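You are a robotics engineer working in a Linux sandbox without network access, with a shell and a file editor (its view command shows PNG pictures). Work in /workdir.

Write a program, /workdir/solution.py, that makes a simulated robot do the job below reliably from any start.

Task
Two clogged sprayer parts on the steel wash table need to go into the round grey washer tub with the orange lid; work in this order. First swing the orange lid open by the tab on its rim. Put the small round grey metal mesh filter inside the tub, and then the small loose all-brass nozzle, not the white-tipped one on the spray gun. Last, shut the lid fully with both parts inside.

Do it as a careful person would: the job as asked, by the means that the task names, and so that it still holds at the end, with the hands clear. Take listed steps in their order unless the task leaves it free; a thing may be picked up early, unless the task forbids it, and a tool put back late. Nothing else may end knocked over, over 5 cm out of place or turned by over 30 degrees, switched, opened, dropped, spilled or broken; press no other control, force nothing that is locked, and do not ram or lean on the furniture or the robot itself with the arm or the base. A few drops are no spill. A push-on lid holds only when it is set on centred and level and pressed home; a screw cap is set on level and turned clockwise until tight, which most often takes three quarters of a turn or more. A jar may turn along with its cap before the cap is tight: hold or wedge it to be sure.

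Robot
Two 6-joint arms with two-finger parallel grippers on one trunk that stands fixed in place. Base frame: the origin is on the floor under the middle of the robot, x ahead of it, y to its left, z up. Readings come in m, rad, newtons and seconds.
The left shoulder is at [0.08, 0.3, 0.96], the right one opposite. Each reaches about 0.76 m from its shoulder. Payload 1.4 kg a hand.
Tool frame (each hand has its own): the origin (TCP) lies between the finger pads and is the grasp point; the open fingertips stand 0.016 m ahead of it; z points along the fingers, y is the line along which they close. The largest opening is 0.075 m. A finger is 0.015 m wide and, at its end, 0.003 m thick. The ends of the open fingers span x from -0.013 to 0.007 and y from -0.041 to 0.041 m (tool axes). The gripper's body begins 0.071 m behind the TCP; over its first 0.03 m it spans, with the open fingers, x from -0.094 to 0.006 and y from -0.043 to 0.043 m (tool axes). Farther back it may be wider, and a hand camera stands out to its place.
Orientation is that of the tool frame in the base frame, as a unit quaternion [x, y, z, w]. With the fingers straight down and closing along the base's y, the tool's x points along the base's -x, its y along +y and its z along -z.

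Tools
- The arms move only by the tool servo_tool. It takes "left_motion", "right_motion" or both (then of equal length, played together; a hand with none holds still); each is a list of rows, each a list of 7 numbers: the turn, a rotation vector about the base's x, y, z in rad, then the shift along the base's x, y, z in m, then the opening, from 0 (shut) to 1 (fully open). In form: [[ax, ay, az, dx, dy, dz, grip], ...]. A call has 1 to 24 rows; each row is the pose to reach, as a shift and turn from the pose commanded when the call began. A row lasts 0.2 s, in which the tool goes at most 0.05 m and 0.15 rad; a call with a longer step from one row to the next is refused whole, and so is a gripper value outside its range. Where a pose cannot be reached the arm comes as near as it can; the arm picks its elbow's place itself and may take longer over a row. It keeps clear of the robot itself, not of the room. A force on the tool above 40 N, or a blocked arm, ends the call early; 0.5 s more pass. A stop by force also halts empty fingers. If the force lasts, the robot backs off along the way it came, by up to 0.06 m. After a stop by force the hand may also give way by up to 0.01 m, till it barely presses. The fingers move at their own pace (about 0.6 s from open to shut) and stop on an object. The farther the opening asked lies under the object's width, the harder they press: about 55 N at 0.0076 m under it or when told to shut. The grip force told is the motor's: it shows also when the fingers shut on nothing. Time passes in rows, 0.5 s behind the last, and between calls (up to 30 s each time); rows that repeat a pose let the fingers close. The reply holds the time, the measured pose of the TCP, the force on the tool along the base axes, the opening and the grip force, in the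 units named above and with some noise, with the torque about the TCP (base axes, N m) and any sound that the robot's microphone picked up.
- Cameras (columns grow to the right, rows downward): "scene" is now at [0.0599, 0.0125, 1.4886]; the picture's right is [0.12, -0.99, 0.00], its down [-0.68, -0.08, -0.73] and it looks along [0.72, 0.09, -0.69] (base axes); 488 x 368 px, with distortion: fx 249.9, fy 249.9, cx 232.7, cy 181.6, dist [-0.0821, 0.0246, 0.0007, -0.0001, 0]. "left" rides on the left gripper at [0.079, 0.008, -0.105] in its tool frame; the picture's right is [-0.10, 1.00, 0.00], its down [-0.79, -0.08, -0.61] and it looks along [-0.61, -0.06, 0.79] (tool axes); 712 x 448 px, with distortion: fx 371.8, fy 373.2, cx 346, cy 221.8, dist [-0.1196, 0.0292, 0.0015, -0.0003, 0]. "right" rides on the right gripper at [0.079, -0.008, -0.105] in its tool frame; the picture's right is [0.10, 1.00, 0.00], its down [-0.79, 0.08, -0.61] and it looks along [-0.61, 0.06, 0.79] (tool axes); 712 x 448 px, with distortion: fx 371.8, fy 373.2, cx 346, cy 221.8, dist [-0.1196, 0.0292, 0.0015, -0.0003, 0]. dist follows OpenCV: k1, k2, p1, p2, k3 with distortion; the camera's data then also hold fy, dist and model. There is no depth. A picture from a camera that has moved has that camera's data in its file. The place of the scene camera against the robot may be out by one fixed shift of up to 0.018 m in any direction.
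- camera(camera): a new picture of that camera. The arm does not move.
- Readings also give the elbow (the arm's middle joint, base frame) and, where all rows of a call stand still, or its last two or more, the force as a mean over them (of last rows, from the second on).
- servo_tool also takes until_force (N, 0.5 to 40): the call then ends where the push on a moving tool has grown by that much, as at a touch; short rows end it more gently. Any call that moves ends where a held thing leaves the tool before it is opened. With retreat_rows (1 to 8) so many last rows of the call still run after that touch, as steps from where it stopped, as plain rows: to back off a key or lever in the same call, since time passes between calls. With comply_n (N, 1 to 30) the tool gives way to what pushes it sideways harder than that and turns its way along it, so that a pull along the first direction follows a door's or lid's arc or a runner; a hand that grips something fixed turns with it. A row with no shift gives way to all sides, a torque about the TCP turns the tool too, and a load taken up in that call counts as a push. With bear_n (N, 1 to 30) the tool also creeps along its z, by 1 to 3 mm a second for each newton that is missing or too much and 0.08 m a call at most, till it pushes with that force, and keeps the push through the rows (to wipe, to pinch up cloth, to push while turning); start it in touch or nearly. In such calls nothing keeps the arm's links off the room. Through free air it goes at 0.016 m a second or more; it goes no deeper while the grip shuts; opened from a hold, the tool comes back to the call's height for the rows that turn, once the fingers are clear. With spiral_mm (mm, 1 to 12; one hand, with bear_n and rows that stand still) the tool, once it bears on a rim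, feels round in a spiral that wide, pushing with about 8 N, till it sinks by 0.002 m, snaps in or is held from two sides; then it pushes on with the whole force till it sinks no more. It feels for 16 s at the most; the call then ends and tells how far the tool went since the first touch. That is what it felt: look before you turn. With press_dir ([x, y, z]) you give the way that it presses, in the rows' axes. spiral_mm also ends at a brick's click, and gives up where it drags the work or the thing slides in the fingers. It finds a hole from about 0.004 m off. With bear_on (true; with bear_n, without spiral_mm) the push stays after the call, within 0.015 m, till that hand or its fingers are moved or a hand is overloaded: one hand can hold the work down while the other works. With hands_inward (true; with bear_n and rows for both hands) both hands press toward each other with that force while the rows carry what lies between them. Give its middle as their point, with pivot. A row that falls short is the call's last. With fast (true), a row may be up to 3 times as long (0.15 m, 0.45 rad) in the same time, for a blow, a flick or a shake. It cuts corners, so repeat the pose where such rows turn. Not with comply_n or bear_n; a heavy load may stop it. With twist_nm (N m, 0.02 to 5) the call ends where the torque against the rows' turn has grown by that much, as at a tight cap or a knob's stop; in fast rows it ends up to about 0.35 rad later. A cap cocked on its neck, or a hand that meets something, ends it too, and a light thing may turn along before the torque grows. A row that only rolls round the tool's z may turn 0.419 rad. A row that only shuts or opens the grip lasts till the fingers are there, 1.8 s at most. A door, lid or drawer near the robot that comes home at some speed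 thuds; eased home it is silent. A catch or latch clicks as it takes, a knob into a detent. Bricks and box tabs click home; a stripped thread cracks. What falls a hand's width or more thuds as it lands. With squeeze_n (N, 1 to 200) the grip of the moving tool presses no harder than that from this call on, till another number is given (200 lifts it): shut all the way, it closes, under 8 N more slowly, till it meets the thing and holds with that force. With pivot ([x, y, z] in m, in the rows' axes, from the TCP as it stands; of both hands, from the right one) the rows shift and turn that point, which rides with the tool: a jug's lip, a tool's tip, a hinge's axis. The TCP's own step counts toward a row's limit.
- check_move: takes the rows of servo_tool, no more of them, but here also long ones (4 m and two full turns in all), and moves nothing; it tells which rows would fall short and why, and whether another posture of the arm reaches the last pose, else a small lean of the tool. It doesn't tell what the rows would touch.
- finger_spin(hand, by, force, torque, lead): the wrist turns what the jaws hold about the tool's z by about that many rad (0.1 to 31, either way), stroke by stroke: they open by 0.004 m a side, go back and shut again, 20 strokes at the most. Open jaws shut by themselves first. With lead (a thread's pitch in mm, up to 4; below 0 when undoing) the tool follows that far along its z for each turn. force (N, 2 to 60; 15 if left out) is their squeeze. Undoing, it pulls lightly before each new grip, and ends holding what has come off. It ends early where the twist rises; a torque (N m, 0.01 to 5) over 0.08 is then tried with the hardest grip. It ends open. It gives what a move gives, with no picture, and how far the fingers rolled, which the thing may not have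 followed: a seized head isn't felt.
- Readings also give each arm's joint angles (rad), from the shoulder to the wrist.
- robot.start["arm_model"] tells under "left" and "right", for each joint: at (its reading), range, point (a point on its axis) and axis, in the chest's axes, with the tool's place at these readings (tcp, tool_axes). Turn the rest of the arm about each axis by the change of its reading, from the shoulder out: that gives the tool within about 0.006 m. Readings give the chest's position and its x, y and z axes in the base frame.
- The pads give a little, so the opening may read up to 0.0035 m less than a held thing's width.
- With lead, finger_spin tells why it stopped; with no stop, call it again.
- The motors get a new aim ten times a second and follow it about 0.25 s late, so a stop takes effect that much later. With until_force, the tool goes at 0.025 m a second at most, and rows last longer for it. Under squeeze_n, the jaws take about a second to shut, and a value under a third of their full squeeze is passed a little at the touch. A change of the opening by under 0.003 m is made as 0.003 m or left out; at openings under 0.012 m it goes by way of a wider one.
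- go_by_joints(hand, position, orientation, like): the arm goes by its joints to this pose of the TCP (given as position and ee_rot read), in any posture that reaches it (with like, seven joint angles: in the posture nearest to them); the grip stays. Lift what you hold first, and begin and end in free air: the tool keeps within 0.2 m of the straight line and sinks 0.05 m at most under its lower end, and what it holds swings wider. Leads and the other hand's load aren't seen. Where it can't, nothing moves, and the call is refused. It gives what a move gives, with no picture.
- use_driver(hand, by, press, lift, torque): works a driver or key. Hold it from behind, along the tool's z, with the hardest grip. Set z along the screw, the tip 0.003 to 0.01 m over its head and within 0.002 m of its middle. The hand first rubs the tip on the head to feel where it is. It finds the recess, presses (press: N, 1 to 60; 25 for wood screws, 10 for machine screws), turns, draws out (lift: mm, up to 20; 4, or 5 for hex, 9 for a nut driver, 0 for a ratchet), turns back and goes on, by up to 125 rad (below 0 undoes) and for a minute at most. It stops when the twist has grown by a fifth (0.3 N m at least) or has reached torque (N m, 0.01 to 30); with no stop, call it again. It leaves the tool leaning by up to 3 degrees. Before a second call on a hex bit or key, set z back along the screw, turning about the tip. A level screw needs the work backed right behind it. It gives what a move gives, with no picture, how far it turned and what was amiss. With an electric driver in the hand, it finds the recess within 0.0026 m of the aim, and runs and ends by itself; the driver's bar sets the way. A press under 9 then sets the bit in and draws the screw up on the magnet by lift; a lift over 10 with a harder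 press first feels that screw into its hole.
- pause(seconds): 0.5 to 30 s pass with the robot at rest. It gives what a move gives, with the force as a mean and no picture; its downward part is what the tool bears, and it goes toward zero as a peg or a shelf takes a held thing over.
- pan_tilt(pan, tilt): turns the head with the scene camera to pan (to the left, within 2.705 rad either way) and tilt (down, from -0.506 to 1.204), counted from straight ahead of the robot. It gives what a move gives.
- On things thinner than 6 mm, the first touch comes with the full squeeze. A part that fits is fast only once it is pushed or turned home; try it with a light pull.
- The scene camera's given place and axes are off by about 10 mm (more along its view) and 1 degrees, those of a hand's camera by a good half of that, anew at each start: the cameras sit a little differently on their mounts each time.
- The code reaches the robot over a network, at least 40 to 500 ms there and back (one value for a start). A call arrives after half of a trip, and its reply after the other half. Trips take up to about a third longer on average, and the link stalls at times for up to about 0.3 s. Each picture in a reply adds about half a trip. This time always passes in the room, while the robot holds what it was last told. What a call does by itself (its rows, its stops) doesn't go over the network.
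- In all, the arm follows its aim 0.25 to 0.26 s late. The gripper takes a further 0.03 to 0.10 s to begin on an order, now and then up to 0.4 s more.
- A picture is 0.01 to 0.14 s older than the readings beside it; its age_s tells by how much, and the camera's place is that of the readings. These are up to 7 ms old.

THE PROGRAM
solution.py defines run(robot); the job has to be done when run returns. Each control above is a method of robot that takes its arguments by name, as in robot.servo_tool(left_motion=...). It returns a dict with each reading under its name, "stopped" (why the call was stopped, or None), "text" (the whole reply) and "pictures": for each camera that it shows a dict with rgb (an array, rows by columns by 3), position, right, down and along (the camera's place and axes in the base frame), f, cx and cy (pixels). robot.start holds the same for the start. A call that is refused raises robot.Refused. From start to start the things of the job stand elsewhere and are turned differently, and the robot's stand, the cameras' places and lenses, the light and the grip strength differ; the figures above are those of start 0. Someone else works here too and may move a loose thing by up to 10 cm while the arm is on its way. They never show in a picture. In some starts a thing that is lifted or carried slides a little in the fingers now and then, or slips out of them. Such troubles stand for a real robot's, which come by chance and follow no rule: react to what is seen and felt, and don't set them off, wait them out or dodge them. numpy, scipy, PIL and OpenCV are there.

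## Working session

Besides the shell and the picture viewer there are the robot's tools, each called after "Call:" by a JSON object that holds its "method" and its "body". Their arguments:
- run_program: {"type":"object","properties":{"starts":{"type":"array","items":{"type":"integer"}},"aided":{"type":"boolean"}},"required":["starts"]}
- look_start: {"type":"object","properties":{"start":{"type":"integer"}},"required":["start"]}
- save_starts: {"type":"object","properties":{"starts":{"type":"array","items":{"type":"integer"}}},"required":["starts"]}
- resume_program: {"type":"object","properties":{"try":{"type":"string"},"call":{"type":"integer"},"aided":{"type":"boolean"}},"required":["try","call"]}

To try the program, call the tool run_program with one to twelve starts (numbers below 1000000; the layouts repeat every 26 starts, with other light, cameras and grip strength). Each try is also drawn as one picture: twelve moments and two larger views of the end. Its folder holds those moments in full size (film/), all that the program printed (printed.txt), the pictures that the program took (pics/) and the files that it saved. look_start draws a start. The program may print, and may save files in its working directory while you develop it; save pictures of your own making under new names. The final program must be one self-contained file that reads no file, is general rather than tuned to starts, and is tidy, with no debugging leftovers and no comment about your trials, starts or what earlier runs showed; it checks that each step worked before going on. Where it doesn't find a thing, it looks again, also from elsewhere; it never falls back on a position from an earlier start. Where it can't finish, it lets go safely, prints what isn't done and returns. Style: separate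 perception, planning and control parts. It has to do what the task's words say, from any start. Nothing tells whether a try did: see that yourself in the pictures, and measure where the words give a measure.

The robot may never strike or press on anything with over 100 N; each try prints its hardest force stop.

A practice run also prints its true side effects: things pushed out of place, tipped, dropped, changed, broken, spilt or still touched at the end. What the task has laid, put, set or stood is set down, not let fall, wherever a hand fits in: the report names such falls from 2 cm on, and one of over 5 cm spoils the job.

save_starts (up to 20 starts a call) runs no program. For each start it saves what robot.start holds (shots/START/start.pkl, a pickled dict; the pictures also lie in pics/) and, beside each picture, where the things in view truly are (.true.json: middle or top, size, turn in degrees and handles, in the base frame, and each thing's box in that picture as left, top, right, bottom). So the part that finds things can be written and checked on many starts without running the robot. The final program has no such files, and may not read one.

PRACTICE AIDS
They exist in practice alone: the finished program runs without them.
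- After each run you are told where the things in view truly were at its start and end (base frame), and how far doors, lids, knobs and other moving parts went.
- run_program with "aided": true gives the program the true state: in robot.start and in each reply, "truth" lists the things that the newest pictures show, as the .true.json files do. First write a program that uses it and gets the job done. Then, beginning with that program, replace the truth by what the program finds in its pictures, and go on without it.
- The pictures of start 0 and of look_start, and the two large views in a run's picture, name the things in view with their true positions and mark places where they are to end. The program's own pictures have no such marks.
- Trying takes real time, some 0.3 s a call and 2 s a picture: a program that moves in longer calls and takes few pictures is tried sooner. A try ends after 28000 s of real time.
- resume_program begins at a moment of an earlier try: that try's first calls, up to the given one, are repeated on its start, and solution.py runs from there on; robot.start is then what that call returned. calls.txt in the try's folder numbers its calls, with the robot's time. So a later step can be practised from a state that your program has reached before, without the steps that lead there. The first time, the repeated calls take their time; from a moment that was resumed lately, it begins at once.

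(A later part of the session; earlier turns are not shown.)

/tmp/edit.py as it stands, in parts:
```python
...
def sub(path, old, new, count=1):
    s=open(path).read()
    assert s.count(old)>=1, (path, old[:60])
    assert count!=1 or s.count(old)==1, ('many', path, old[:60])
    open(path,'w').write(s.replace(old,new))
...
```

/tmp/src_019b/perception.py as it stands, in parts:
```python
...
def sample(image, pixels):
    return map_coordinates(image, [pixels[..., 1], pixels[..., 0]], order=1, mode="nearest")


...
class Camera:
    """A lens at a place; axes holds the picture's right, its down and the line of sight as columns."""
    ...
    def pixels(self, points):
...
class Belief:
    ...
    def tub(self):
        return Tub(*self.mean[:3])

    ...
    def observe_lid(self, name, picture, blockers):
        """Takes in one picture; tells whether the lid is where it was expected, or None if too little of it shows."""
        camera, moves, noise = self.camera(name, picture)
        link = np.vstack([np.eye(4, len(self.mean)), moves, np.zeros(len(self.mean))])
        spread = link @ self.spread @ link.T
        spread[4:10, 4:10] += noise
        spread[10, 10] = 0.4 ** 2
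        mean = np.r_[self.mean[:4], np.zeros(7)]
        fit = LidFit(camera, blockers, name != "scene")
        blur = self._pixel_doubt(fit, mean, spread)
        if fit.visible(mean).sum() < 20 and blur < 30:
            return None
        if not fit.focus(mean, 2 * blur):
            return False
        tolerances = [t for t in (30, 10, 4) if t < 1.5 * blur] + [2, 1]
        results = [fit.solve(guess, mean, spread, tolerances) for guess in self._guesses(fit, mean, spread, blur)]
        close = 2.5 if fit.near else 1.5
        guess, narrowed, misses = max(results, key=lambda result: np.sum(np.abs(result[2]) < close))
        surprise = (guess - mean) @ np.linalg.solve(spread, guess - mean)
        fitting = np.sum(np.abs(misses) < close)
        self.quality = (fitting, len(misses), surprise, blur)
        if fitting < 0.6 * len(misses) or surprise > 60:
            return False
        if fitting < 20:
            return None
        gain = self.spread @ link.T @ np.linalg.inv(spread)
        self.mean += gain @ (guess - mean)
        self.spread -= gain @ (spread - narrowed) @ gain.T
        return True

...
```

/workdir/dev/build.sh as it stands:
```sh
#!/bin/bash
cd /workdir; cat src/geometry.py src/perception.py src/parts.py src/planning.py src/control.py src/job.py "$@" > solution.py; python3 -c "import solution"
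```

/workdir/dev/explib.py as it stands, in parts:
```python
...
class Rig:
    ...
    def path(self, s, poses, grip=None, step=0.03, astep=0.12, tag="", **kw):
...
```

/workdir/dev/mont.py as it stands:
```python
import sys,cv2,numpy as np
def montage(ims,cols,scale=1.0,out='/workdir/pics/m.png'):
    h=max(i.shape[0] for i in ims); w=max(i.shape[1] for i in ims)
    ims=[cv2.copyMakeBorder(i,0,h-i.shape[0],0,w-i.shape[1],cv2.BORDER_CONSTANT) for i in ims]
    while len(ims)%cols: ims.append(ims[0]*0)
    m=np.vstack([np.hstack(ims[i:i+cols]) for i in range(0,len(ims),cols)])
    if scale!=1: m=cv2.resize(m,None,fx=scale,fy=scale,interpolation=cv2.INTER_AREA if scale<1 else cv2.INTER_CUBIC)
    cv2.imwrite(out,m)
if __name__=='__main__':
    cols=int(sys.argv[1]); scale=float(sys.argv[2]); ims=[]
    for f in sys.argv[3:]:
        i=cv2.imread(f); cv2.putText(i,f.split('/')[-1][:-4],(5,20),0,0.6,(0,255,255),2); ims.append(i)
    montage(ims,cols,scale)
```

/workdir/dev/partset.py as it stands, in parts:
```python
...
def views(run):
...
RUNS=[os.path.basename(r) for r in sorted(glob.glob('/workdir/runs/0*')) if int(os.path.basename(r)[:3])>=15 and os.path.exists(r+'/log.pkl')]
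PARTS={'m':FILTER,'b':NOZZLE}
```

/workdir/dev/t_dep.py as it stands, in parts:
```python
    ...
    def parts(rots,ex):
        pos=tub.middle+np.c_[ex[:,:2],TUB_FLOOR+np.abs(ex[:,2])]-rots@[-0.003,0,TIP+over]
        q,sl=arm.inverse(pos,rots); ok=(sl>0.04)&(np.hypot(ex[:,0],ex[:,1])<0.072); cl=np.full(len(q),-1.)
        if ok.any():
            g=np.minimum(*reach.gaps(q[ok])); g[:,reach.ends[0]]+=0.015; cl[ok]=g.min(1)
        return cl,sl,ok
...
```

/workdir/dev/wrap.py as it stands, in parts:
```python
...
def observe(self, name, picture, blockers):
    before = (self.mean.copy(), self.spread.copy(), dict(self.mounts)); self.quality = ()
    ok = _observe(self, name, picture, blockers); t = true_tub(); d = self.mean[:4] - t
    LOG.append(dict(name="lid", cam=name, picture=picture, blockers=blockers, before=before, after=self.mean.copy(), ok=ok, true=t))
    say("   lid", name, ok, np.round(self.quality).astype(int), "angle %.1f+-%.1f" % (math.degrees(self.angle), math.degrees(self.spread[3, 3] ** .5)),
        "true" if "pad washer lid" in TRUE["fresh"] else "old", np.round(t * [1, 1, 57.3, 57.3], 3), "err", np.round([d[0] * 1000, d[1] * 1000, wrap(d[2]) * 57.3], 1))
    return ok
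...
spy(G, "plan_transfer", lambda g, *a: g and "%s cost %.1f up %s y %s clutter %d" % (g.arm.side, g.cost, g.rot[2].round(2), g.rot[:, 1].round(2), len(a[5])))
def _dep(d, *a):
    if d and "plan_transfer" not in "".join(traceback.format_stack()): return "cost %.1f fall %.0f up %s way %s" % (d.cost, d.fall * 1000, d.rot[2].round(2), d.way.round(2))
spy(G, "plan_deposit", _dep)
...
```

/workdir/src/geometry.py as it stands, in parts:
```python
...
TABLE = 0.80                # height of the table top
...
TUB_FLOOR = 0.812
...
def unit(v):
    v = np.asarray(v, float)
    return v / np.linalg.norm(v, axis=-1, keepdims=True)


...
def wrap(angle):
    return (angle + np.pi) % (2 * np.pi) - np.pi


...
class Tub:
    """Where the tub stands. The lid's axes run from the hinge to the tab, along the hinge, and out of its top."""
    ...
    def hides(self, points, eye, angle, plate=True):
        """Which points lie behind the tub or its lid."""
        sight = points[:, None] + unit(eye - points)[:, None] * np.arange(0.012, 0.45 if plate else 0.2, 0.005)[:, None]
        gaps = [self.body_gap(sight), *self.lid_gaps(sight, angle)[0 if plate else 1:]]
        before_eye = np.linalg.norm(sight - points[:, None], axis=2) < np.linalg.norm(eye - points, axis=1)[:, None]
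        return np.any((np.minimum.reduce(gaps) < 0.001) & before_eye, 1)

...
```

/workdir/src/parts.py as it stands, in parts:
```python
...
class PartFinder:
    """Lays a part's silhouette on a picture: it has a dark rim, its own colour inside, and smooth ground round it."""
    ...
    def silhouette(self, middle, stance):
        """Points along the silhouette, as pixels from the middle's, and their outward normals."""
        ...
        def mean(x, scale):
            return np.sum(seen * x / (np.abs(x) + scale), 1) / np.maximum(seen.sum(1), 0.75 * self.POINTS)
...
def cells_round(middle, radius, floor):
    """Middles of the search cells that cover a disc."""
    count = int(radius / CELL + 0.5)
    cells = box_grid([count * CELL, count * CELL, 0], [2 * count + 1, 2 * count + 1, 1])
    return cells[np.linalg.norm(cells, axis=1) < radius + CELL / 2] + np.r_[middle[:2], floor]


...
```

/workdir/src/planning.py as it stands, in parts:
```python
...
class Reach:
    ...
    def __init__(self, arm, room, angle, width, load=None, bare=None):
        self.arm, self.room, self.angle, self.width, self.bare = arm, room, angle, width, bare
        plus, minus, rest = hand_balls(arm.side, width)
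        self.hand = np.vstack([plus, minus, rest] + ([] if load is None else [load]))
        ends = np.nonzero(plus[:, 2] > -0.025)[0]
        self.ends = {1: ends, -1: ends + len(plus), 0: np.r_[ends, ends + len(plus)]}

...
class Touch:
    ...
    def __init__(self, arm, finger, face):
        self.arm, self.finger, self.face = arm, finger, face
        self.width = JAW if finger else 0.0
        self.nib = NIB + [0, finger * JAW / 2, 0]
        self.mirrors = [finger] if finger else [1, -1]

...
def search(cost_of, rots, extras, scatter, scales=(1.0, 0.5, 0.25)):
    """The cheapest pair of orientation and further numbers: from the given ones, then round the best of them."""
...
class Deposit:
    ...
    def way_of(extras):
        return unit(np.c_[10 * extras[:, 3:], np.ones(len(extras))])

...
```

```bash
cd /workdir && cat src/planning.py
```

```text
# ---------------------------------------------------------------------------
# Planning: poses and paths in joint space that keep clear of the room
# ---------------------------------------------------------------------------

def orientation_grid(directions=600, rolls=24):
    """Evenly spread tool orientations that point neither up nor back."""
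    k = np.arange(directions) + 0.5
    height, bearing = 1 - 2 * k / directions, k * np.pi * (3 - math.sqrt(5))
    z = np.c_[np.sqrt(1 - height ** 2) * np.cos(bearing), np.sqrt(1 - height ** 2) * np.sin(bearing), height]
    z = z[(z[:, 2] < 0.6) & (z[:, 0] > -0.5)]
    y = unit(np.cross(UP, z))
    frames = np.stack([np.cross(y, z), y, z], 2)
    return (frames[:, None] @ turn(np.outer(np.arange(rolls) * 2 * np.pi / rolls, UP))).reshape(-1, 3, 3)


ORIENTATIONS = orientation_grid()


def shortfall(value, wanted):
    """A cost that is 0 from the wanted value up, and 1 at a value of 0."""
    return np.maximum(1 - value / wanted, 0) ** 2


def densify(path, step=0.04):
    rows = [path[0]]
    for a, b in zip(path, path[1:]):
        rows += list(np.linspace(a, b, int(np.abs(b - a).max() / step) + 2)[1:])
    return np.array(rows)


class Reach:
    """One arm in the room, with the lid at a given angle and the fingers at a given opening."""

    def __init__(self, arm, room, angle, width, load=None, bare=None):
        self.arm, self.room, self.angle, self.width, self.bare = arm, room, angle, width, bare
        plus, minus, rest = hand_balls(arm.side, width)
        self.hand = np.vstack([plus, minus, rest] + ([] if load is None else [load]))
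        ends = np.nonzero(plus[:, 2] > -0.025)[0]
        self.ends = {1: ends, -1: ends + len(plus), 0: np.r_[ends, ends + len(plus)]}

    def gaps(self, q):
        """For each joint row and each ball, the room left to the lid's plate and to everything else."""
        middles, radii = self.arm.balls(q, self.hand)
        plate, others = self.room.gaps(middles, self.angle, self.bare)
        return plate - radii, others - radii

    def clearance(self, q):
        return np.minimum(*self.gaps(q)).min(1)

    def escape(self, q, prefer, wanted=0.03, legs=3):
        """A way of straight legs out of a tight pose, as joint rows from that pose on."""
        path = [q]
        spread = np.vstack([[0, 0, 0], 0.45 * ORIENTATIONS[::24 * 7, :, 2], -0.45 * ORIENTATIONS[::24 * 7, :, 2]])
        steps = np.array([0.008, 0.02, 0.035, 0.05])
        for _ in range(legs):
            pos, rot = self.arm.forward(path[-1])
            ways = unit(np.vstack([unit(prefer) + spread, unit(prefer) + 2.5 * spread[1:]]))
            rows, slack = self.arm.inverse((pos + ways[:, None] * steps[:, None]).reshape(-1, 3), rot[None])
            room = np.minimum(*self.gaps(rows))
            cost = shortfall(room, wanted).max(1) + 0.1 * shortfall(room, 2 * wanted).mean(1) + 5.0 * (slack < 0.02)
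            best = np.argmin(cost.reshape(len(ways), -1) @ [1, 1, 1, 1.5] - 0.5 * ways @ unit(prefer))
            path += list(rows.reshape(len(ways), -1, 6)[best])
            if self.clearance(path[-1])[0] >= wanted:
                break
        return path

    def route(self, start, goal):
        """A free path between two postures, with as wide a margin as can be found; or None."""
        ends = np.array([start, goal])
        at_ends = self.clearance(ends) - 0.003
        for margin in (0.03, 0.02, 0.012):
            def advance(a, b):
                """The last free posture on the straight way from a to b."""
                rows = densify([a, b])
                apart = np.abs(rows[:, None] - ends).max(2)
                needed = np.minimum((at_ends + margin * apart).min(1), margin)
                blocked = (self.clearance(rows) < needed) | ~(self.workable(rows) | (apart.min(1) < 0.3))
                return rows[max(np.argmax(blocked) - 2, 0)] if blocked.any() else b
            paths = [self._connect(start, goal, advance, np.random.default_rng(seed)) for seed in range(3)]
            paths = [self._shorten(path, advance) for path in paths if path]
            if paths:
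                return min(paths, key=lambda path: np.linalg.norm(np.diff(path, axis=0), axis=1).sum())
        return None

    def _connect(self, start, goal, advance, rng):
        """Grows a tree of free postures from either end till the two meet."""
        if advance(start, goal) is goal:
            return [start, goal]
        low, high = self.arm.limits.T
        trees = [[[start]], [[goal]]]
        for attempt in range(200):
            pos, rot = self.arm.forward(start + (goal - start) * np.clip(rng.normal(0.5, 0.5), 0, 1))
            shifted, slack = self.arm.inverse(pos + rng.normal([0, 0, 0.06], 0.05), rot)
            via = shifted if slack > 0.1 else self.arm.inverse(pos, rot)[0]
            via = np.clip(via + rng.normal(0, 0.05 + attempt / 300, 6), low + 0.15, high - 0.15)
            branches = []
            for tree in trees[::1 if attempt % 2 else -1]:
                branch = min(tree, key=lambda branch: np.linalg.norm(branch[-1] - via))
                via = advance(branch[-1], via)
                branches.append(branch + [via])
                if np.abs(via - branch[-1]).max() > 0.05:
                    tree.append(branches[-1])
            if branches[0][-1] is branches[1][-1]:
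                first, second = branches[::1 if attempt % 2 else -1]
                return first + second[-2::-1]
        return None

    def workable(self, q):
        """Whether the servo, which is given poses, can be led through these postures."""
        back, slack = self.arm.inverse(*self.arm.forward(q))
        return (slack > 0.02) & (np.abs(back - q).max(1) < 0.05)

    @staticmethod
    def _shorten(path, advance):
        path = path if len(path) == 2 else list(densify(path, 0.2))
        short, k = [path[0]], 0
        while k < len(path) - 1:
            k = next((j for j in range(len(path) - 1, k + 1, -1) if advance(path[k], path[j]) is path[j]), k + 1)
            short.append(path[k])
        return short


def plan_view(reach, mount, now, places, odds, distance, unlike):
    """The cost of the best posture that shows a hand's camera the likeliest place and others too, and that posture.

    The places have to lie in the upper half of the picture, which the fingers leave open."""
    lens, axes, _ = mount
    tub, target, ray = reach.room.tub, places[np.argmax(odds)], unit(axes @ [0, -0.31, 1])
    rots = ORIENTATIONS[ORIENTATIONS[:, 2] @ ray < -0.35]
    eyes = target - distance * rots @ ray
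    q, slack = reach.arm.inverse(eyes - rots @ lens, rots)
    ok = slack > 0.12
    if ok.any():
        ok[ok] = reach.clearance(q[ok]) > 0.035
    if not ok.any():
        return np.inf, None
    q, eyes, rots = q[ok], eyes[ok], rots[ok]
    cost = (2.5 * rots[:, 2] @ ray + 0.3 * np.linalg.norm(q - now, axis=1) + 5 * distance
            + 5 * tub.hides(np.tile(target, (len(q), 1)), eyes, reach.angle))
    if unlike:
        cost += np.maximum(1.8 - cdist(q, unlike).min(1), 0)
    best = np.argsort(cost)[:80]
    x, y, z = np.moveaxis((places - eyes[best, None]) @ rots[best] @ axes, -1, 0)
    seen = (np.abs(x) < 0.75 * z) & (np.abs(y + 0.33 * z) < 0.17 * z) & (z < 0.45)
    view, place = np.nonzero(seen)
    seen[view, place] = ~tub.hides(places[place], eyes[best[view]], reach.angle)
    cost = cost[best] - np.log(seen @ odds / odds.max() + 0.3)
    return cost.min(), q[best[np.argmin(cost)]]


UNDER, TOP = -1, 1
NIB = np.array([-0.002, 0.0, TIP])      # the middle of a finger's end, on its pad
STATIONS = np.linspace(TIP, -0.03, 14)
FINGER_END = finger_balls(np.c_[STATIONS, np.array([np.interp(-STATIONS, -FINGER[:, 0], c) for c in FINGER.T[1:]]).T])


class Touch:
    """One way of touching the lid: with the +y or -y finger of an open hand (1, -1), or with a shut hand (0)."""

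    def __init__(self, arm, finger, face):
        self.arm, self.finger, self.face = arm, finger, face
        self.width = JAW if finger else 0.0
        self.nib = NIB + [0, finger * JAW / 2, 0]
        self.mirrors = [finger] if finger else [1, -1]

    def positions(self, tub, angle, rots, spots):
        """Where the TCP is when the finger just touches, with its end over these spots of the lid's plane."""
        balls = np.vstack([FINGER_END * [1, m, 1, 1] for m in self.mirrors])
        rel = (balls[:, :3] - NIB) @ (tub.lid_axes(angle).T @ rots).transpose(0, 2, 1)
        beside = tub.outline_gap(rel[..., 0] + spots[:, :1], rel[..., 1] + spots[:, 1:])
        bulge = np.sqrt(np.maximum(balls[:, 3] ** 2 - beside ** 2, 0)) - self.face * rel[..., 2]
        height = np.where(beside < balls[:, 3], bulge, 0).max(1) * self.face + (LID_TOP if self.face == TOP else LID_UNDER)
        return tub.from_lid(np.c_[spots, height], angle) - rots @ self.nib

    def ramp(self, tub, angle, rots):
        """The sine of the slope at which the finger meets the lid's edge; from 0 down its end meets the face."""
        edges = unit([(x, m * y, -1) for m in self.mirrors for x in (0, -0.5) for y in (0, 0.2)])
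        return ((-self.face * tub.lid_axes(angle)[:, 2] @ rots) @ edges.T).max(1)

    def clearance(self, reach, q):
        """The room left round the arm, but for the touch itself."""
        plate, others = reach.gaps(q)
        plate[:, reach.ends[self.finger]] = 1
        return np.minimum(plate, others).min(1)


def touches(arms, face):
    return [Touch(arm, finger, face) for arm in arms.values() for finger in (1, -1, 0)]


def search(cost_of, rots, extras, scatter, scales=(1.0, 0.5, 0.25)):
    """The cheapest pair of orientation and further numbers: from the given ones, then round the best of them."""
    rng = np.random.default_rng(0)
    costs = cost_of(rots, extras)
    for scale in scales:
        best = np.argsort(costs)[:15]
        best = np.repeat(best[np.isfinite(costs[best])], 25)
        if not len(best):
            return np.inf, None, None
        noise = scale * (np.arange(len(best)) % 25 > 0)[:, None]
        rots = rots[best] @ turn(noise * rng.normal(0, 0.09, (len(best), 3)))
        extras = extras[best] + noise * rng.normal(0, scatter, extras[best].shape)
        costs = cost_of(rots, extras)
    best = np.argmin(costs)
    return costs[best], rots[best], extras[best]


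def all_pairs(rots, extras):
    extras = np.array(extras, float)
    return np.repeat(rots, len(extras), 0), np.tile(extras, (len(rots), 1))


class LidPose:
    """A touch at one spot of the lid, kept in the tub's axes so that it follows a new estimate of the tub."""

    def __init__(self, touch, tub, angle, rot, spot, cost=0.0):
        self.touch, self.angle, self.spot, self.cost = touch, angle, np.array(spot), cost
        self.rot = tub.axes.T @ rot

    def pose(self, tub, off=0.0):
        rot = tub.axes @ self.rot
        pos = self.touch.positions(tub, self.angle, rot[None], self.spot[None])[0]
        return pos + off * self.touch.face * tub.lid_axes(self.angle)[:, 2], rot

    def joints(self, tub, off=0.0):
        return self.touch.arm.inverse(*self.pose(tub, off))[0]

    def toward(self, other, share):
        rot = turn(share * rotvec_of(other.rot @ self.rot.T)) @ self.rot
        return LidPose(self.touch, Tub(0, 0, 0), self.angle + share * (other.angle - self.angle), rot,
                       self.spot + share * (other.spot - self.spot))


RUN_UP = 0.025


def plan_flick(arms, room):
    """The best pose from which a finger can strike up under the tab of the shut lid."""
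    tub, best = room.tub, None
    for touch in touches(arms, UNDER):
        if not touch.finger:
            continue
        arm, reach = touch.arm, Reach(touch.arm, room, 0.0, touch.width)

        def cost_of(rots, spots):
            costs = np.full(len(rots), np.inf)
            pos = touch.positions(tub, 0.0, rots, spots)
            rows, slacks = zip(*(arm.inverse(pos + lift * UP, rots) for lift in (0, -RUN_UP, 0.06)))
            slack = np.min(slacks, 0)
            ok = slack > 0.03
            if ok.any():
                room_left = np.minimum(*(touch.clearance(reach, q[ok]) for q in rows[:2]))
                hold = np.minimum(TAB_END - spots[ok, 0], TAB_HALF - np.abs(spots[ok, 1]))
                costs[ok] = (4 * shortfall(room_left, 0.015) + 4 * shortfall(hold, 0.016) + shortfall(slack[ok], 0.3)
                             + 2 * np.maximum(touch.ramp(tub, 0.0, rots[ok]) + 0.1, 0) ** 2
                             + 1 + touch.finger * rots[ok, 2, 1])
            return costs
        level = ORIENTATIONS[-touch.finger * ORIENTATIONS[:, 2, 1] > 0.6]
        cost, rot, spot = search(cost_of, *all_pairs(level, [(0.240, 0.0)]), 0.003)
        if np.isfinite(cost) and (best is None or cost < best.cost):
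            best = LidPose(touch, tub, 0.0, rot, spot, cost)
    return best


class BlockGrip:
    """A pinch across the hinge block, by which the tub can be turned on the table."""

    STAND_OFF = 0.04

    def __init__(self, arm, lean, mirrored):
        self.arm = arm
        self.rot = turn([0, -lean, 0]) @ np.diag([1.0, -1.0, -1.0] if mirrored else [-1.0, 1.0, -1.0])

    def pose(self, tub, off):
        rot = tub.axes @ self.rot
        return tub.middle + tub.axes @ [-0.1105, 0, 0.896] - rot @ (NIB + off * UP), rot

    def joints(self, tub, off=0.0):
        return self.arm.inverse(*self.pose(tub, off))[0]

    def lookout(self, tub):
        """The posture before the pinch, raised from the shoulder till the camera sees the lid's top."""
        (pos, rot), q = self.pose(tub, self.STAND_OFF), self.joints(tub, self.STAND_OFF)
        q[1] += max(HINGE_Z + 0.06 - (pos + rot @ LENS)[2], 0) / self.arm.jacobian(q)[2, 1]
        return q

    def cost(self, room):
        """How awkward the pinch is with the tub where the room has it."""
        rows, slacks = zip(*(self.arm.inverse(*self.pose(room.tub, off)) for off in (0.0, self.STAND_OFF)))
        if min(slacks) < 0.06:
            return np.inf
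        reach = Reach(self.arm, room, 0.0, JAW)
        gaps = np.minimum(*reach.gaps(np.array(rows)))
        gaps[:, reach.ends[0]] += 0.012
        return 4 * shortfall(gaps.min(), 0.018) + 2 * shortfall(min(slacks), 0.35) if gaps.min() > 0.005 else np.inf


def plan_turn(arms, room, goal):
    """The pinch that takes the tub well on toward a goal, and the tub's places on the way; or None."""
    ends = [np.r_[tub.middle[:2], tub.heading] for tub in (room.tub, goal)]
    tubs = [Tub(*row) for row in np.linspace(*ends, int(abs(goal.heading - room.tub.heading) / 0.14) + 3)]
    best = (np.inf, None)
    for arm, lean, mirrored in itertools.product(arms.values(), np.arange(0.4, 1.35, 0.1), (False, True)):
        grip, worst = BlockGrip(arm, lean, mirrored), 0.0
        for k, tub in enumerate(tubs):
            worst = max(worst, grip.cost(Room(tub, room.foamer)))
            if worst > best[0] or worst == np.inf:
                break
            left = len(tubs) - 1 - k
            total = worst + 0.3 * left + (left > 0)
            if k >= 2 and total < best[0]:
                best = (total, (grip, tubs[:k + 1]))
    return best[1]


# Where a finger may push the lid: the spot, how far the finger's end reaches past it, and a cost.
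HOLDS = {UNDER: [(0.235, 0, 0.010, 0.0), (0.240, 0, -0.002, 0.5)],
         TOP: [(0.232, 0, 0.014, 0.0), (0.240, 0, 0.0, 0.5), (0.195, 0, 0.0, 0.5)]}
RIM_HOLDS = [(0.185, 0.06, 0.005, 0.8), (0.185, -0.06, 0.005, 0.8), (0.15, 0.085, 0.005, 1.2), (0.15, -0.085, 0.005, 1.2)]


def plan_stroke(arms, room, start, goal):
    """Lid poses that push the lid from one angle as far toward another as one touch does well."""
    face = UNDER if goal > start else TOP
    angles = np.linspace(start, goal, int(abs(goal - start) / 0.15) + 2)
    options = [_stroke_with(touch, room, angles) for touch in touches(arms, face)]
    return min(options, key=lambda option: option[0])[1]


def _stroke_with(touch, room, angles):
    tub, arm = room.tub, touch.arm
    layers, best = [], (np.inf, None, None)
    for k, angle in enumerate(angles):
        rots = ORIENTATIONS[touch.ramp(tub, angle, ORIENTATIONS) < 0.55]
        rough, slack = arm.inverse(tub.from_lid([0.225, 0, 0], angle) - rots @ touch.nib, rots)
        keep = slack > -0.05
        if layers and keep.any():
            keep[keep] = cdist(rough[keep], layers[-1]["q"], "chebyshev").min(1) < 0.5
        if not keep.any():
            break
        rots, kinds = all_pairs(rots[keep], HOLDS[touch.face] + (RIM_HOLDS if touch.face == TOP and angle > 1.2 else []))
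        spots = kinds[:, :2] + kinds[:, 2:3] * (rots[:, :, 2] @ tub.lid_axes(angle))[:, :2]
        q, slack = arm.inverse(touch.positions(tub, angle, rots, spots), rots)
        room_left = np.where(slack > 0.05, 1.0, -1.0)
        room_left[slack > 0.05] = touch.clearance(Reach(arm, room, angle, touch.width), q[slack > 0.05])
        cost = (4 * shortfall(room_left, 0.025) + 2 * shortfall(slack, 0.3) + kinds[:, 3]
                + 4 * np.maximum(touch.ramp(tub, angle, rots), 0) ** 2)
        cost = np.where(room_left > 0.003, cost * (1 if layers else 2), np.inf)
        back = np.zeros(len(q), int)
        if layers:
            apart = cdist(q, layers[-1]["q"])
            ways = np.where(apart < 0.55, 5 * apart ** 2, np.inf) + layers[-1]["cost"] + 20 * cdist(spots, layers[-1]["spot"])
            back = ways.argmin(1)
            cost += ways.min(1)
        live = np.argsort(cost)[:min(600, np.isfinite(cost).sum())]
        if not len(live):
            break
        layers.append({"q": q[live], "rot": rots[live], "spot": spots[live], "cost": cost[live], "back": back[live]})
        left = len(angles) - 1 - k
        total = layers[-1]["cost"][0] + 2.5 * left + 4 * (left > 0)
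        if k >= min(2, len(angles) - 1) and total < best[0]:
            best = (total, k, 0)
    total, last, node = best
    poses = []
    for k in range(last, -1, -1) if last else ():
        layer = layers[k]
        poses.insert(0, LidPose(touch, tub, angles[k], layer["rot"][node], layer["spot"][node], layer["cost"][node]))
        node = layer["back"][node]
    return total, poses


FINE = (1.0, 1.0, 0.7, 0.5, 0.35, 0.25)
PINCH = np.array([-0.0035, 0.0, 0.011])     # the point of the pads that is put on a part's axis


class Grasp:
    """A way of pinching a part: the tool's orientation, and the opening that it comes down with."""

    HOVER, NEAR = 0.07, 0.022

    def __init__(self, arm, part, rot, cost=0.0):
        self.arm, self.part, self.rot, self.cost = arm, part, rot, cost
        self.width = 2 * part.radius + 0.028

    def positions(self, rots, sighting):
        """Where the TCP is when the pads lie on the part's axis, as low down as it is to be held."""
        foot = sighting.middle[2] - self.part.half_height(sighting.stance)
        pads = np.vstack([(FINGER_END + [0, self.part.grip_radius, 0, 0]) * [1, m, 1, 1] for m in (1, -1)])
        lowest = (pads[:, :3] @ rots[:, 2].T - pads[:, 3:]).min(0)
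        return np.c_[sighting.middle[:2] - rots[:, :2] @ PINCH, foot + self.part.overhang(sighting.stance) - lowest]

    def joints(self, sighting, lift=0.0):
        return self.arm.inverse(self.positions(self.rot[None], sighting)[0] + lift * self.retreat(self.rot), self.rot)[0]

    @staticmethod
    def retreat(rots):
        return unit(UP - rots[..., 2])

    def load(self, sighting):
        """The held part's middle in the tool frame."""
        return self.rot.T @ (sighting.middle - self.positions(self.rot[None], sighting)[0])


def plan_grasp(arm, room, angle, part, sighting, lean, clutter, unlike):
    """The best grasp with the tool leaning by about lean toward its camera, and the fingers clear of clutter."""
    grasp = Grasp(arm, part, None)
    reach = Reach(arm, room, angle, grasp.width, bare=sighting.middle)
    low = reach.hand[reach.hand[:, 2] > -0.025]
    yaws, leans, lists = (grid.ravel() for grid in np.meshgrid(
        np.arange(-np.pi, np.pi, 0.07), np.arange(-0.56, 0.8, 0.07), [-0.17, 0.0, 0.17]))
    rots = Rotation.from_euler("ZXY", np.c_[yaws, lists, -leans]).as_matrix() @ np.diag([-1.0, 1.0, -1.0])
    pos = grasp.positions(rots, sighting)
    rows, slacks = zip(*(arm.inverse(pos + lift * grasp.retreat(rots), rots) for lift in (0, grasp.HOVER)))
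    slack = np.min(slacks, 0)
    ok = slack > 0.05
    if not ok.any():
        return None
    rots, pos, leans, lists = rots[ok], pos[ok], leans[ok], lists[ok]
    gaps = np.minimum(*reach.gaps(rows[0][ok]))
    gaps[:, reach.ends[0]] += 0.015
    room_left = np.minimum(gaps.min(1), reach.clearance(rows[1][ok]))
    cost = (6 * shortfall(room_left, 0.02) + 2 * shortfall(slack[ok], 0.3) + ((leans - lean) / 0.3) ** 2
            + 0.05 * np.sum((rows[0][ok] - arm.at) ** 2, 1) + 6 * np.abs(lists)
            + 3 * room.tub.screens(sighting.middle, pos + grasp.NEAR * grasp.retreat(rots) + rots @ LENS, angle))
    if not part.upright(sighting.stance):
        cost += 20 * (rots[:, :, 1] @ sighting.stance[:, 2]) ** 2
    for q in unlike:
        cost += 0.6 + 2 * shortfall(np.linalg.norm(rows[0][ok] - q, axis=1), 1.2)
    if len(clutter):
        fingers = (low[:, :3] @ rots.transpose(0, 2, 1) + pos[:, None])[..., :2]
        cost += 3 * shortfall(cKDTree(clutter[:, :2]).query(fingers)[0] - low[:, 3], 0.018).max(1)
    best = np.argmin(np.where(room_left > 0, cost, np.inf))
    return Grasp(arm, part, rots[best], cost[best]) if room_left[best] > 0 else None


class Deposit:
    """A straight way down into the tub to where a part is let go, kept in the tub's axes."""

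    STEPS = np.array([0.0, 0.025, 0.05, 0.08, 0.12])

    def __init__(self, arm, rot, pos, way, fall, cost):
        self.arm, self.rot, self.pos, self.way, self.fall, self.cost = arm, rot, pos, way, fall, cost

    def joints(self, tub, lift=0.0):
        return self.arm.inverse(tub.middle + tub.axes @ (self.pos + lift * self.way), tub.axes @ self.rot)[0]


def plan_deposit(arm, room, angle, part, load, up, taken=()):
    """The best way to set a part on the tub's floor; load is its middle in the tool frame, up its way up there.

    The further numbers that are sought are the part's place, its height over the floor, and the way's lean."""
    tub = room.tub
    reach = Reach(arm, room, angle, 2 * part.grip_radius + 0.012, load=np.r_[load, part.radius])
    near_floor = np.r_[reach.ends[0], len(reach.hand) - 1]

    def way_of(extras):
        return unit(np.c_[10 * extras[:, 3:], np.ones(len(extras))])

    def place_of(rots, extras):
        return tub.middle + np.c_[extras[:, :2], TUB_FLOOR + part.height / 2 + np.abs(extras[:, 2])] - rots @ load

    def cost_of(rots, extras, steps=Deposit.STEPS):
        costs = np.full(len(rots), np.inf)
        rows, slacks = zip(*(arm.inverse(place_of(rots, extras) + step * way_of(extras), rots) for step in steps))
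        slack = np.min(slacks, 0)
        ok = (slack > 0.04) & (np.hypot(*extras[:, :2].T) < 0.068) & (np.abs(extras[:, 2]) < 0.036)
        if ok.any():
            gaps = np.array([np.minimum(*reach.gaps(q[ok])) for q in rows])
            gaps[0][:, near_floor] += 0.015
            tight = shortfall(gaps.min(2), 0.016 + 0.08 * steps[:, None])
            askew = 2 - 2 * rots[ok, 2] @ up
            costs[ok] = (5 * tight.max(0) + 3 * tight.mean(0) + shortfall(slack[ok], 0.25) + 3 * askew
                         + (extras[ok, 2] / 0.02) ** 2)
        for place in taken:
            costs += 12 * shortfall(np.linalg.norm(extras[:, :2] + tub.middle[:2] - place[:2], axis=1), 0.055)
        return costs
    spots = box_grid([0.05, 0.05], [5, 5])
    spots = spots[np.hypot(*spots.T) < 0.06]
    rots = ORIENTATIONS[(ORIENTATIONS[:, 2, 2] < -0.55) & (np.abs(ORIENTATIONS[:, 2, 1]) < 0.7)]
    rots, extras = all_pairs(rots, np.c_[spots, np.tile([0.012, 0, 0], (len(spots), 1))])
    rough = np.argsort(cost_of(rots, extras, Deposit.STEPS[:1]))[:150]
    rots, extras = np.repeat(rots[rough], 9, 0), np.repeat(extras[rough], 9, 0)
    extras[:, 3:] = np.tile(box_grid([0.04, 0.04], [3, 3]), (len(rough), 1))
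    cost, rot, extra = search(cost_of, rots, extras, [0.008, 0.008, 0.006, 0.015, 0.015], FINE)
    if rot is None:
        return None
    pos = place_of(rot[None], extra[None])[0] - tub.middle
    return Deposit(arm, tub.axes.T @ rot, tub.axes.T @ pos, tub.axes.T @ way_of(extra[None])[0], abs(extra[2]), cost)


def plan_transfer(arms, room, angle, part, sighting, clutter, taken, failures):
    """The grasp, with the lid at this angle, that best suits the way into the open tub and differs from failed ones."""
    best = (np.inf, None)
    for arm in sorted(arms.values(), key=lambda arm: np.linalg.norm(arm.points[0][:2] - sighting.middle[:2])):
        for lean in (0.45, -0.35, 0.1):
            grasp = plan_grasp(arm, room, angle, part, sighting, lean, clutter, [q for a, q in failures if a is arm])
            if grasp is None or grasp.cost > best[0]:
                continue
            deposit = plan_deposit(arm, room, room.tub.wide, part, grasp.load(sighting), grasp.rot[2], taken)
            if deposit and grasp.cost + deposit.cost < best[0]:
                best = (grasp.cost + deposit.cost, grasp)
        if best[0] < 3:
            break
    return best[1]
```

```bash
cd /workdir && cat dev/t_follow.py dev/partset.py dev/base.py dev/edit.py dev/check.py; ls runs | tr '\n' ' '
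```

```text
"""follow-up looks of the logs, with the present code"""
import sys; sys.path.insert(0,'/workdir/dev')
from partset import *
from multiprocessing import Pool
def work(run):
    out=[]
    for v in views(run):
        if v['kind']!='part' or v['cam']=='scene' or v['cells']>9 and v['cells']!=13: continue
        k=v['part']; t=v['true'][k]
        if not t or t['tilt']>10 or not v['fresh'][k] or t['centre'][2]>0.819: continue
        c=np.array(t['centre']); cam=Camera(v['picture'],v['place'],v['axes']); tub=Tub(*v['tub'][:3]); ang=v['tub'][3]
        if np.linalg.norm((c-tub.middle)[:2])<0.1 or run in('015_start8','016_start1','016_start8'): continue
        F=PartFinder(cam,PARTS[k],v['blockers'],0.55); t0=time.process_time()
        S=F.search(cells_round(c+[0.004,0.003,0],0.06,TABLE),PARTS[k].stances[:1],lambda p,e:tub.hides(p,e,ang),3)
        out.append((run,v['n'],k,S[0].score if S else 0,S[1].score if len(S)>1 else 0,(S[0].middle-c)*1000 if S else np.zeros(3),np.linalg.norm(c-cam.place),time.process_time()-t0))
    return out
if __name__=='__main__':
    with Pool(2) as p: R=sum(p.map(work,RUNS,1),[])
    for k in 'mb':
        A=[r for r in R if r[2]==k]; print(k,len(A),'score',np.percentile([r[3] for r in A],[0,2,5,10,25,50]).round(2),'second',np.percentile([r[4] for r in A],[50,90,100]).round(2),'dz',np.round([f([r[5][2] for r in A if r[3]>0.4]) for f in (np.median,np.std)],1),'t %.2f'%np.mean([r[7] for r in A]))
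        for r in A:
            if r[3]<0.5 or np.linalg.norm(r[5])>15: print('  ',r[0],r[1],'%.2f %.2f'%r[3:5],r[5].round(),'%.2f'%r[6])
"""every hand picture of the logs with its believed camera and the true parts"""
import sys,glob,os; sys.path.insert(0,'/workdir/dev')
from base import *
NAMES={'m':'foam cannon mesh filter','b':'clogged brass nozzle'}
def views(run):
    f=f'/workdir/runs/{run}/views.pkl'
    if os.path.exists(f): return pickle.load(open(f,'rb'))
    L=pickle.load(open(f'/workdir/runs/{run}/log.pkl','rb')); st=L[0]['reply']; arms={k:Arm(st,k) for k in SIDES}
    out=[];n=0;last=None;T={};mounts=None;edge=None;held=None
    for e in L:
        if 'n' in e:
            n=e['n']; last=e['reply']
        if 'reply' in e:
            t=e['reply'].get('truth'); t=t['things'] if isinstance(t,dict) else t; fresh={x['name']:x for x in t or []}; T.update(fresh)
        if e['name']=='say' and e['text'].startswith('see_furniture'): edge=float(e['text'].split('edge ')[1].split()[0])
        if e['name'] in('lid','part') and edge:
            B=Belief(arms); B.mean=e['after'] if e['name']=='lid' else e['belief']
            if e['name']=='lid': B.mounts=e['before'][2]; c=B.camera(e['cam'],e['picture'])[0]; place,axes=c.place,c.axes
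            else: place,axes=e['place'],e['axes']
            if e['cam']=='scene' and e['name']=='lid': continue
            out.append(dict(run=run,n=n,cam=e['cam'],kind=e['name'],part=e.get('part','-')[0],cells=len(e.get('cells',[])),picture=e['picture'],place=place,axes=axes,blockers=e['blockers'],tub=B.mean[:4].copy(),edge=edge,
                true={k:T.get(v) for k,v in NAMES.items()},fresh={k:v in fresh for k,v in NAMES.items()}))
    pickle.dump(out,open(f,'wb')); return out
RUNS=[os.path.basename(r) for r in sorted(glob.glob('/workdir/runs/0*')) if int(os.path.basename(r)[:3])>=15 and os.path.exists(r+'/log.pkl')]
PARTS={'m':FILTER,'b':NOZZLE}
import sys,pickle,time,os
os.environ['OMP_NUM_THREADS']='1'; os.environ['OPENBLAS_NUM_THREADS']='1'
exec(''.join(open(f'/workdir/src/{n}.py').read() for n in('geometry','perception','parts','planning')))
import lay
np.set_printoptions(suppress=True,linewidth=200)
def room_of(s):
    T=lay.layout(s); l=T['pad washer lid']; h=np.array(l['handles'][0]); p=np.array(l['pivot']); u=unit((h-p)[:2]); c=p[:2]+0.116*u
    return Room(Tub(*c,math.atan2(u[1],u[0])),np.array(T['forty degree nozzle']['centre'][:2])+[0.23,0.185])
def arms_of(s): st=lay.start(s); return {k:Arm(st,k) for k in SIDES}
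def head(room): return round(math.degrees(math.atan2(room.tub.axes[1,0],room.tub.axes[0,0])))
import re
def sub(path, old, new, count=1):
    s=open(path).read()
    assert s.count(old)>=1, (path, old[:60])
    assert count!=1 or s.count(old)==1, ('many', path, old[:60])
    open(path,'w').write(s.replace(old,new))
def between(path, a, b, new):
    s=open(path).read(); i=s.index(a); j=s.index(b,i); open(path,'w').write(s[:i]+new+s[j:])
"""check RUNPREFIX: true end places of the parts in tub axes, release heights, notable events"""
import sys,glob; sys.path.insert(0,'/workdir/dev')
from base import *
N={'m':'foam cannon mesh filter','b':'clogged brass nozzle'}
for run in sorted(glob.glob('/workdir/runs/%s*'%sys.argv[1])):
    L=pickle.load(open(run+'/log.pkl','rb')); T={}; first={}; rel={}; notes=[]; high={}
    for e in L:
        if 'reply' in e:
            t=e['reply'].get('truth'); t=t['things'] if isinstance(t,dict) else t
            for x in t or []: T[x['name']]=x; first.setdefault(x['name'],x)
            for k,v in N.items():
                if any(x['name']==v for x in t or []): rel[k]=(np.linalg.norm(np.subtract(T[v]['centre'],T['pad washer']['centre'])[:2]),T[v]['centre'][2],T[v]['tilt'])
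        if e['name']=='say':
            s=e['text']
            if s.startswith('plan_deposit'): notes.append('f'+s.split('fall ')[1].split()[0])
            if s.startswith('SETBACK'): notes.append('['+s[8:40]+']')
            if s.startswith('settle miss') and float(s.split()[2])>7: notes.append('miss'+s.split()[2])
            if 'thud' in s: notes.append('thud')
            if s.startswith('flick'): notes.append('F')
            if s.startswith('plan_stroke'): notes.append('S')
            if s.startswith('plan_turn'): notes.append('T')
            if s.strip().startswith('lid') and ' False ' in s: notes.append('x'+s.split()[1][0])
    print(run.split('/')[-1],' '.join('%s r%.3f z%.3f t%d'%(k,*v) for k,v in sorted(rel.items())),' '.join(notes))
002_start1 004_start0 005_start0 006_start0 007_start0 007_start26 007_start52 008_start0 009_start0 010_start0 011_start19 011_start25 011_start3 011_start7 012_start1 012_start3 012_start6 013_start3 013_start6 014_start0 014_start10 014_start4 014_start7 015_start17 015_start4 015_start8 016_start1 016_start11 016_start12 016_start13 016_start2 016_start5 016_start8 016_start9 017_start1 017_start14 017_start15 017_start16 017_start8 017_start9 018_start18 018_start19 018_start20 018_start21 018_start22 018_start7 019_start19 019_start23 019_start24 019_start25 019_start30 019_start34 020_start19 020_start24 020_start25 020_start27 020_start28 020_start29 020_start31 020_start32 021_start19 022_start19 023_start19 023_start33 023_start35 023_start36 023_start37 023_start38 023_start39 023_start40 023_start41 023_start42 
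```

```bash
cd /workdir && cp -r src /tmp/src_023 && python3 - <<'E'
import sys; sys.path.insert(0,'dev')
from edit import *
sub('src/perception.py',"        self.quality = (fitting, len(misses), surprise, blur)\n","")
sub('src/planning.py',"""    def __init__(self, arm, rot, pos, way, fall, cost):
        self.arm, self.rot, self.pos, self.way, self.fall, self.cost = arm, rot, pos, way, fall, cost""","""    def __init__(self, arm, rot, pos, way, cost):
        self.arm, self.rot, self.pos, self.way, self.cost = arm, rot, pos, way, cost""")
sub('src/planning.py',"tub.axes.T @ way_of(extra[None])[0], abs(extra[2]), cost)","tub.axes.T @ way_of(extra[None])[0], cost)")
sub('dev/wrap.py',"; self.quality = ()","")
sub('dev/wrap.py',"np.round(self.quality).astype(int), ","")
sub('dev/wrap.py','def _dep(d, *a):\n    if d and "plan_transfer" not in "".join(traceback.format_stack()): return "cost %.1f fall %.0f up %s way %s" % (d.cost, d.fall * 1000,','def _dep(d, *a):\n    if d and "plan_transfer" not in "".join(traceback.format_stack()): return "cost %.1f fall %.0f up %s way %s" % (d.cost, ((d.pos + d.rot @ a[4])[2] - a[3].height / 2 - TUB_FLOOR) * 1000,')
E
cat > dev/t_bias.py <<'E'
"""range by size alone, against the truth, for near nozzle/filter looks, split by how dark the ground is"""
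import sys; sys.path.insert(0,'/workdir/dev')
from partset import *
from multiprocessing import Pool
K=sys.argv[1] if len(sys.argv)>1 else 'b'
def work(run):
    out=[]
    for v in views(run):
        if v['kind']!='part' or v['cam']=='scene': continue
        k=K; t=v['true'][k]
        if v['part']!=k or not t or t['tilt']>10 or not v['fresh'][k] or t['centre'][2]>0.832: continue
        c=np.array(t['centre']); cam=Camera(v['picture'],v['place'],v['axes']); tub=Tub(*v['tub'][:3]); ang=v['tub'][3]
        if run in('015_start8','016_start1','016_start8'): continue
        inside=np.linalg.norm((c-tub.middle)[:2])<0.1
        if not inside and (v['cells']>13 or c[2]>0.819): continue
        F=PartFinder(cam,PARTS[k],v['blockers'],0.55)
        S=F.search(cells_round(c,0.03,TUB_FLOOR if inside else TABLE),PARTS[k].stances[:1],lambda p,e:tub.hides(p,e,ang),1)
        if not S or np.linalg.norm(S[0].middle-c)>0.04: continue
        s=S[0]; rim,nor=F.silhouette(s.middle,s.stance); g=sample(F.layers[...,0],cam.pixels(s.middle)+rim+5*nor)
        ray=unit(c-cam.place); e=(s.middle-c)*1000
        out.append((run,v['n'],inside,s.score,np.mean(g<-0.6),e@ray,np.linalg.norm(e-(e@ray)*ray),np.linalg.norm(c-cam.place)))
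    return out
if __name__=='__main__':
    with Pool(2) as p: R=sum(p.map(work,RUNS,1),[])
    A=np.array([r[2:] for r in R],float)
    for name,m in (('light',(A[:,0]==0)&(A[:,2]<0.1)),('mixed',(A[:,0]==0)&(A[:,2]>=0.1)&(A[:,2]<0.35)),('dark',(A[:,0]==0)&(A[:,2]>=0.35)),('in tub',A[:,0]==1)):
        for nm,n in (('near',A[:,5]<0.17),('far',A[:,5]>=0.17)):
            B=A[m&n]
            if len(B): print('%-7s %-4s n %3d score %.2f (min %.2f) along %5.1f +- %.1f (%.0f..%.0f) across %.1f'%(name,nm,len(B),B[:,1].mean(),B[:,1].min(),B[:,3].mean(),B[:,3].std(),B[:,3].min(),B[:,3].max(),B[:,4].mean()))
E
time python3 dev/t_bias.py b; python3 dev/t_bias.py m
```

```text
light   near n  19 score 0.69 (min 0.57) along  -0.1 +- 5.5 (-11..7) across 7.3
light   far  n  50 score 0.72 (min 0.64) along  -3.5 +- 4.3 (-11..6) across 7.7
mixed   near n   4 score 0.71 (min 0.66) along  -0.5 +- 2.5 (-4..2) across 7.0
mixed   far  n   7 score 0.70 (min 0.64) along  -3.1 +- 3.6 (-9..1) across 5.1
dark    near n   9 score 0.67 (min 0.54) along  -7.9 +- 10.0 (-35..-0) across 5.6
dark    far  n  12 score 0.65 (min 0.58) along  -9.3 +- 3.5 (-16..-1) across 4.6
in tub  far  n  44 score 0.63 (min 0.04) along  -3.0 +- 13.8 (-21..35) across 8.2
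light   near n  37 score 0.75 (min 0.46) along  -1.2 +- 4.5 (-9..10) across 6.2
light   far  n  77 score 0.74 (min 0.38) along  -3.8 +- 4.2 (-16..6) across 6.5
mixed   near n   2 score 0.72 (min 0.68) along  -2.8 +- 0.3 (-3..-3) across 8.3
mixed   far  n   8 score 0.67 (min 0.64) along  -8.3 +- 3.4 (-11..0) across 14.0
dark    far  n  18 score 0.76 (min 0.73) along -11.9 +- 0.6 (-13..-11) across 5.2
in tub  far  n  56 score 0.58 (min 0.05) along   8.4 +- 10.2 (-4..36) across 8.7
real	0m26.760s
user	0m48.761s
sys	0m2.842s
```

```bash
cd /workdir && cp src/parts.py /tmp/parts_a.py && try() { cp /tmp/parts_a.py src/parts.py; python3 - "$1" "$2" <<'E'
import sys; sys.path.insert(0,'dev')
from edit import *
sub('src/parts.py',sys.argv[1],sys.argv[2])
E
echo "== $2"; python3 dev/t_bias.py b; cp /tmp/parts_a.py src/parts.py; }
OLD="edge = mean(dark_rim + (inner - outer)[..., 1], 0.09)"
try "$OLD" "edge = mean(dark_rim * (outer[..., 0] > -0.6) + (inner - outer)[..., 1], 0.09)"
try "$OLD" "edge = mean(np.where(outer[..., 0] > -0.6, dark_rim + (inner - outer)[..., 1], 0.5 * (np.exp(inner[..., 0]) - np.exp(outer[..., 0])) + (inner * np.exp(inner[..., :1]) - outer * np.exp(outer[..., :1]))[..., 1]), 0.09)"
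try "$OLD" "edge = mean(dark_rim * (outer[..., 0] > -0.6) + (inner[..., 1] * np.exp(inner[..., 0]) - outer[..., 1] * np.exp(outer[..., 0])) * np.exp(-np.maximum(inner, outer)[..., 0]), 0.09)"
```

```text
== edge = mean(dark_rim * (outer[..., 0] > -0.6) + (inner - outer)[..., 1], 0.09)
light   near n  19 score 0.69 (min 0.57) along  -0.1 +- 5.5 (-11..7) across 7.3
light   far  n  50 score 0.72 (min 0.64) along  -3.5 +- 4.3 (-11..6) across 7.7
mixed   near n   4 score 0.71 (min 0.65) along  -0.1 +- 2.2 (-3..2) across 7.1
mixed   far  n   7 score 0.69 (min 0.64) along  -3.1 +- 3.2 (-9..1) across 5.1
dark    near n   9 score 0.63 (min 0.50) along  -7.4 +- 10.8 (-37..2) across 5.6
dark    far  n  12 score 0.63 (min 0.51) along  -7.8 +- 3.2 (-13..0) across 4.7
in tub  far  n  44 score 0.62 (min 0.04) along  -2.0 +- 13.7 (-20..36) across 8.3
== edge = mean(np.where(outer[..., 0] > -0.6, dark_rim + (inner - outer)[..., 1], 0.5 * (np.exp(inner[..., 0]) - np.exp(outer[..., 0])) + (inner * np.exp(inner[..., :1]) - outer * np.exp(outer[..., :1]))[..., 1]), 0.09)
light   near n  19 score 0.69 (min 0.57) along  -0.2 +- 5.6 (-11..7) across 7.3
light   far  n  50 score 0.72 (min 0.64) along  -3.5 +- 4.3 (-11..6) across 7.7
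mixed   near n   4 score 0.67 (min 0.57) along   0.1 +- 1.7 (-2..2) across 6.9
mixed   far  n   7 score 0.67 (min 0.58) along  -3.0 +- 3.3 (-8..2) across 5.1
dark    near n   9 score 0.52 (min 0.44) along  -2.7 +- 11.8 (-24..14) across 8.8
dark    far  n  11 score 0.52 (min 0.42) along  -4.6 +- 3.5 (-12..2) across 4.8
in tub  far  n  43 score 0.51 (min 0.04) along   0.1 +- 12.6 (-20..34) across 8.1
== edge = mean(dark_rim * (outer[..., 0] > -0.6) + (inner[..., 1] * np.exp(inner[..., 0]) - outer[..., 1] * np.exp(outer[..., 0])) * np.exp(-np.maximum(inner, outer)[..., 0]), 0.09)
light   near n  18 score 0.58 (min 0.38) along  -0.5 +- 8.0 (-26..10) across 8.3
light   far  n  50 score 0.65 (min 0.48) along  -1.9 +- 4.3 (-10..8) across 7.7
mixed   near n   5 score 0.59 (min 0.44) along   7.1 +- 11.4 (-2..29) across 7.6
mixed   far  n   6 score 0.64 (min 0.53) along  -2.4 +- 3.1 (-6..3) across 5.5
dark    near n   8 score 0.56 (min 0.46) along  -4.5 +- 15.3 (-38..14) across 7.8
dark    far  n   9 score 0.60 (min 0.50) along  -2.5 +- 4.4 (-8..8) across 4.9
in tub  far  n  44 score 0.62 (min 0.04) along  -1.3 +- 14.7 (-20..36) across 8.2
```

```bash
cd /workdir && cat >> dev/t_bias.py <<'E'
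    if len(sys.argv)>2:
        for r in R:
            if not r[2] and r[4]>=0.35: print(r[0],r[1],np.round(r[3:],2))
E
python3 dev/t_bias.py b 1 | tail -21; cat dev/t_show.py
```

```text
016_start2 170 [ 0.72  0.56 -7.85  5.31  0.2 ]
016_start2 176 [ 0.64  0.69 -8.26  5.75  0.16]
017_start1 140 [ 0.68  0.67 -5.11  7.71  0.16]
017_start16 110 [ 0.71  0.36 -5.29  4.29  0.2 ]
017_start16 115 [ 0.71  0.67 -5.54  5.26  0.16]
018_start18 105 [ 0.69  0.56 -0.87  6.42  0.17]
018_start19 135 [ 0.7   0.56 -8.55  4.93  0.21]
018_start19 141 [ 0.7   0.75 -8.17  6.1   0.17]
019_start19 128 [  0.61   0.83 -10.76   3.62   0.2 ]
019_start19 133 [  0.54   0.69 -35.13   8.01   0.17]
020_start19 142 [  0.58   0.86 -10.89   3.9    0.21]
020_start19 148 [  0.64   0.89 -11.     5.09   0.17]
020_start25 122 [ 0.68  0.47 -1.59  3.3   0.17]
020_start27 155 [ 0.67  0.44 -1.22  2.7   0.2 ]
020_start27 161 [ 0.69  0.83 -0.4   2.38  0.15]
020_start28 130 [ 0.65  0.58 -8.06  5.15  0.21]
020_start28 135 [ 0.67  0.67 -9.11  5.34  0.18]
023_start19 131 [  0.59   0.89 -11.11   4.22   0.21]
023_start38 140 [  0.65   0.61 -11.47   5.71   0.21]
023_start38 148 [  0.58   0.78 -16.36   5.07   0.17]
023_start42 102 [ 0.69  0.61 -6.05  5.83  0.16]
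"""t_show 'condition' hit|false : crops of results of t_parts"""
import sys; sys.path.insert(0,'/workdir/dev')
from partset import *
from mont import montage
R=pickle.load(open('/tmp/parts.pkl','rb')); want=eval('lambda r:'+sys.argv[1]); R=[r for r in R if want(r)]; print(len(R)); ims=[]; cache={}
for r in R[:32]:
    if r['run'] not in cache: cache={r['run']:views(r['run'])}
    v=next(v for v in cache[r['run']] if v['n']==r['n']); cam=Camera(v['picture'],v['place'],v['axes']); F=PartFinder(cam,PARTS[r['k']],v['blockers'],2.0)
    at=r[sys.argv[2]+'at'] or (r['true'],np.eye(3)); px=cam.pixels(at[0]); rim,_=F.silhouette(*at); h=80 if r['cam']!='scene' else 20
    px=np.clip(px,0,cam.size); im=np.pad(v['picture']['rgb'][...,::-1],((h,h),(h,h),(0,0)))[int(px[1]):int(px[1])+2*h,int(px[0]):int(px[0])+2*h].copy(); z=96/h; im=cv2.resize(im,None,fx=z,fy=z)
    for p in rim: cv2.circle(im,tuple(int(x) for x in (p+px%1+h+0.5)*z),1,(0,255,0),-1)
    cv2.putText(im,f"{r['run'][1:3]}/{r['run'].split('start')[1]} {r['n']} {r[sys.argv[2]] or 0:.2f}",(3,16),0,0.55,(0,255,255),2); ims.append(im)
montage(ims,8,1)
```

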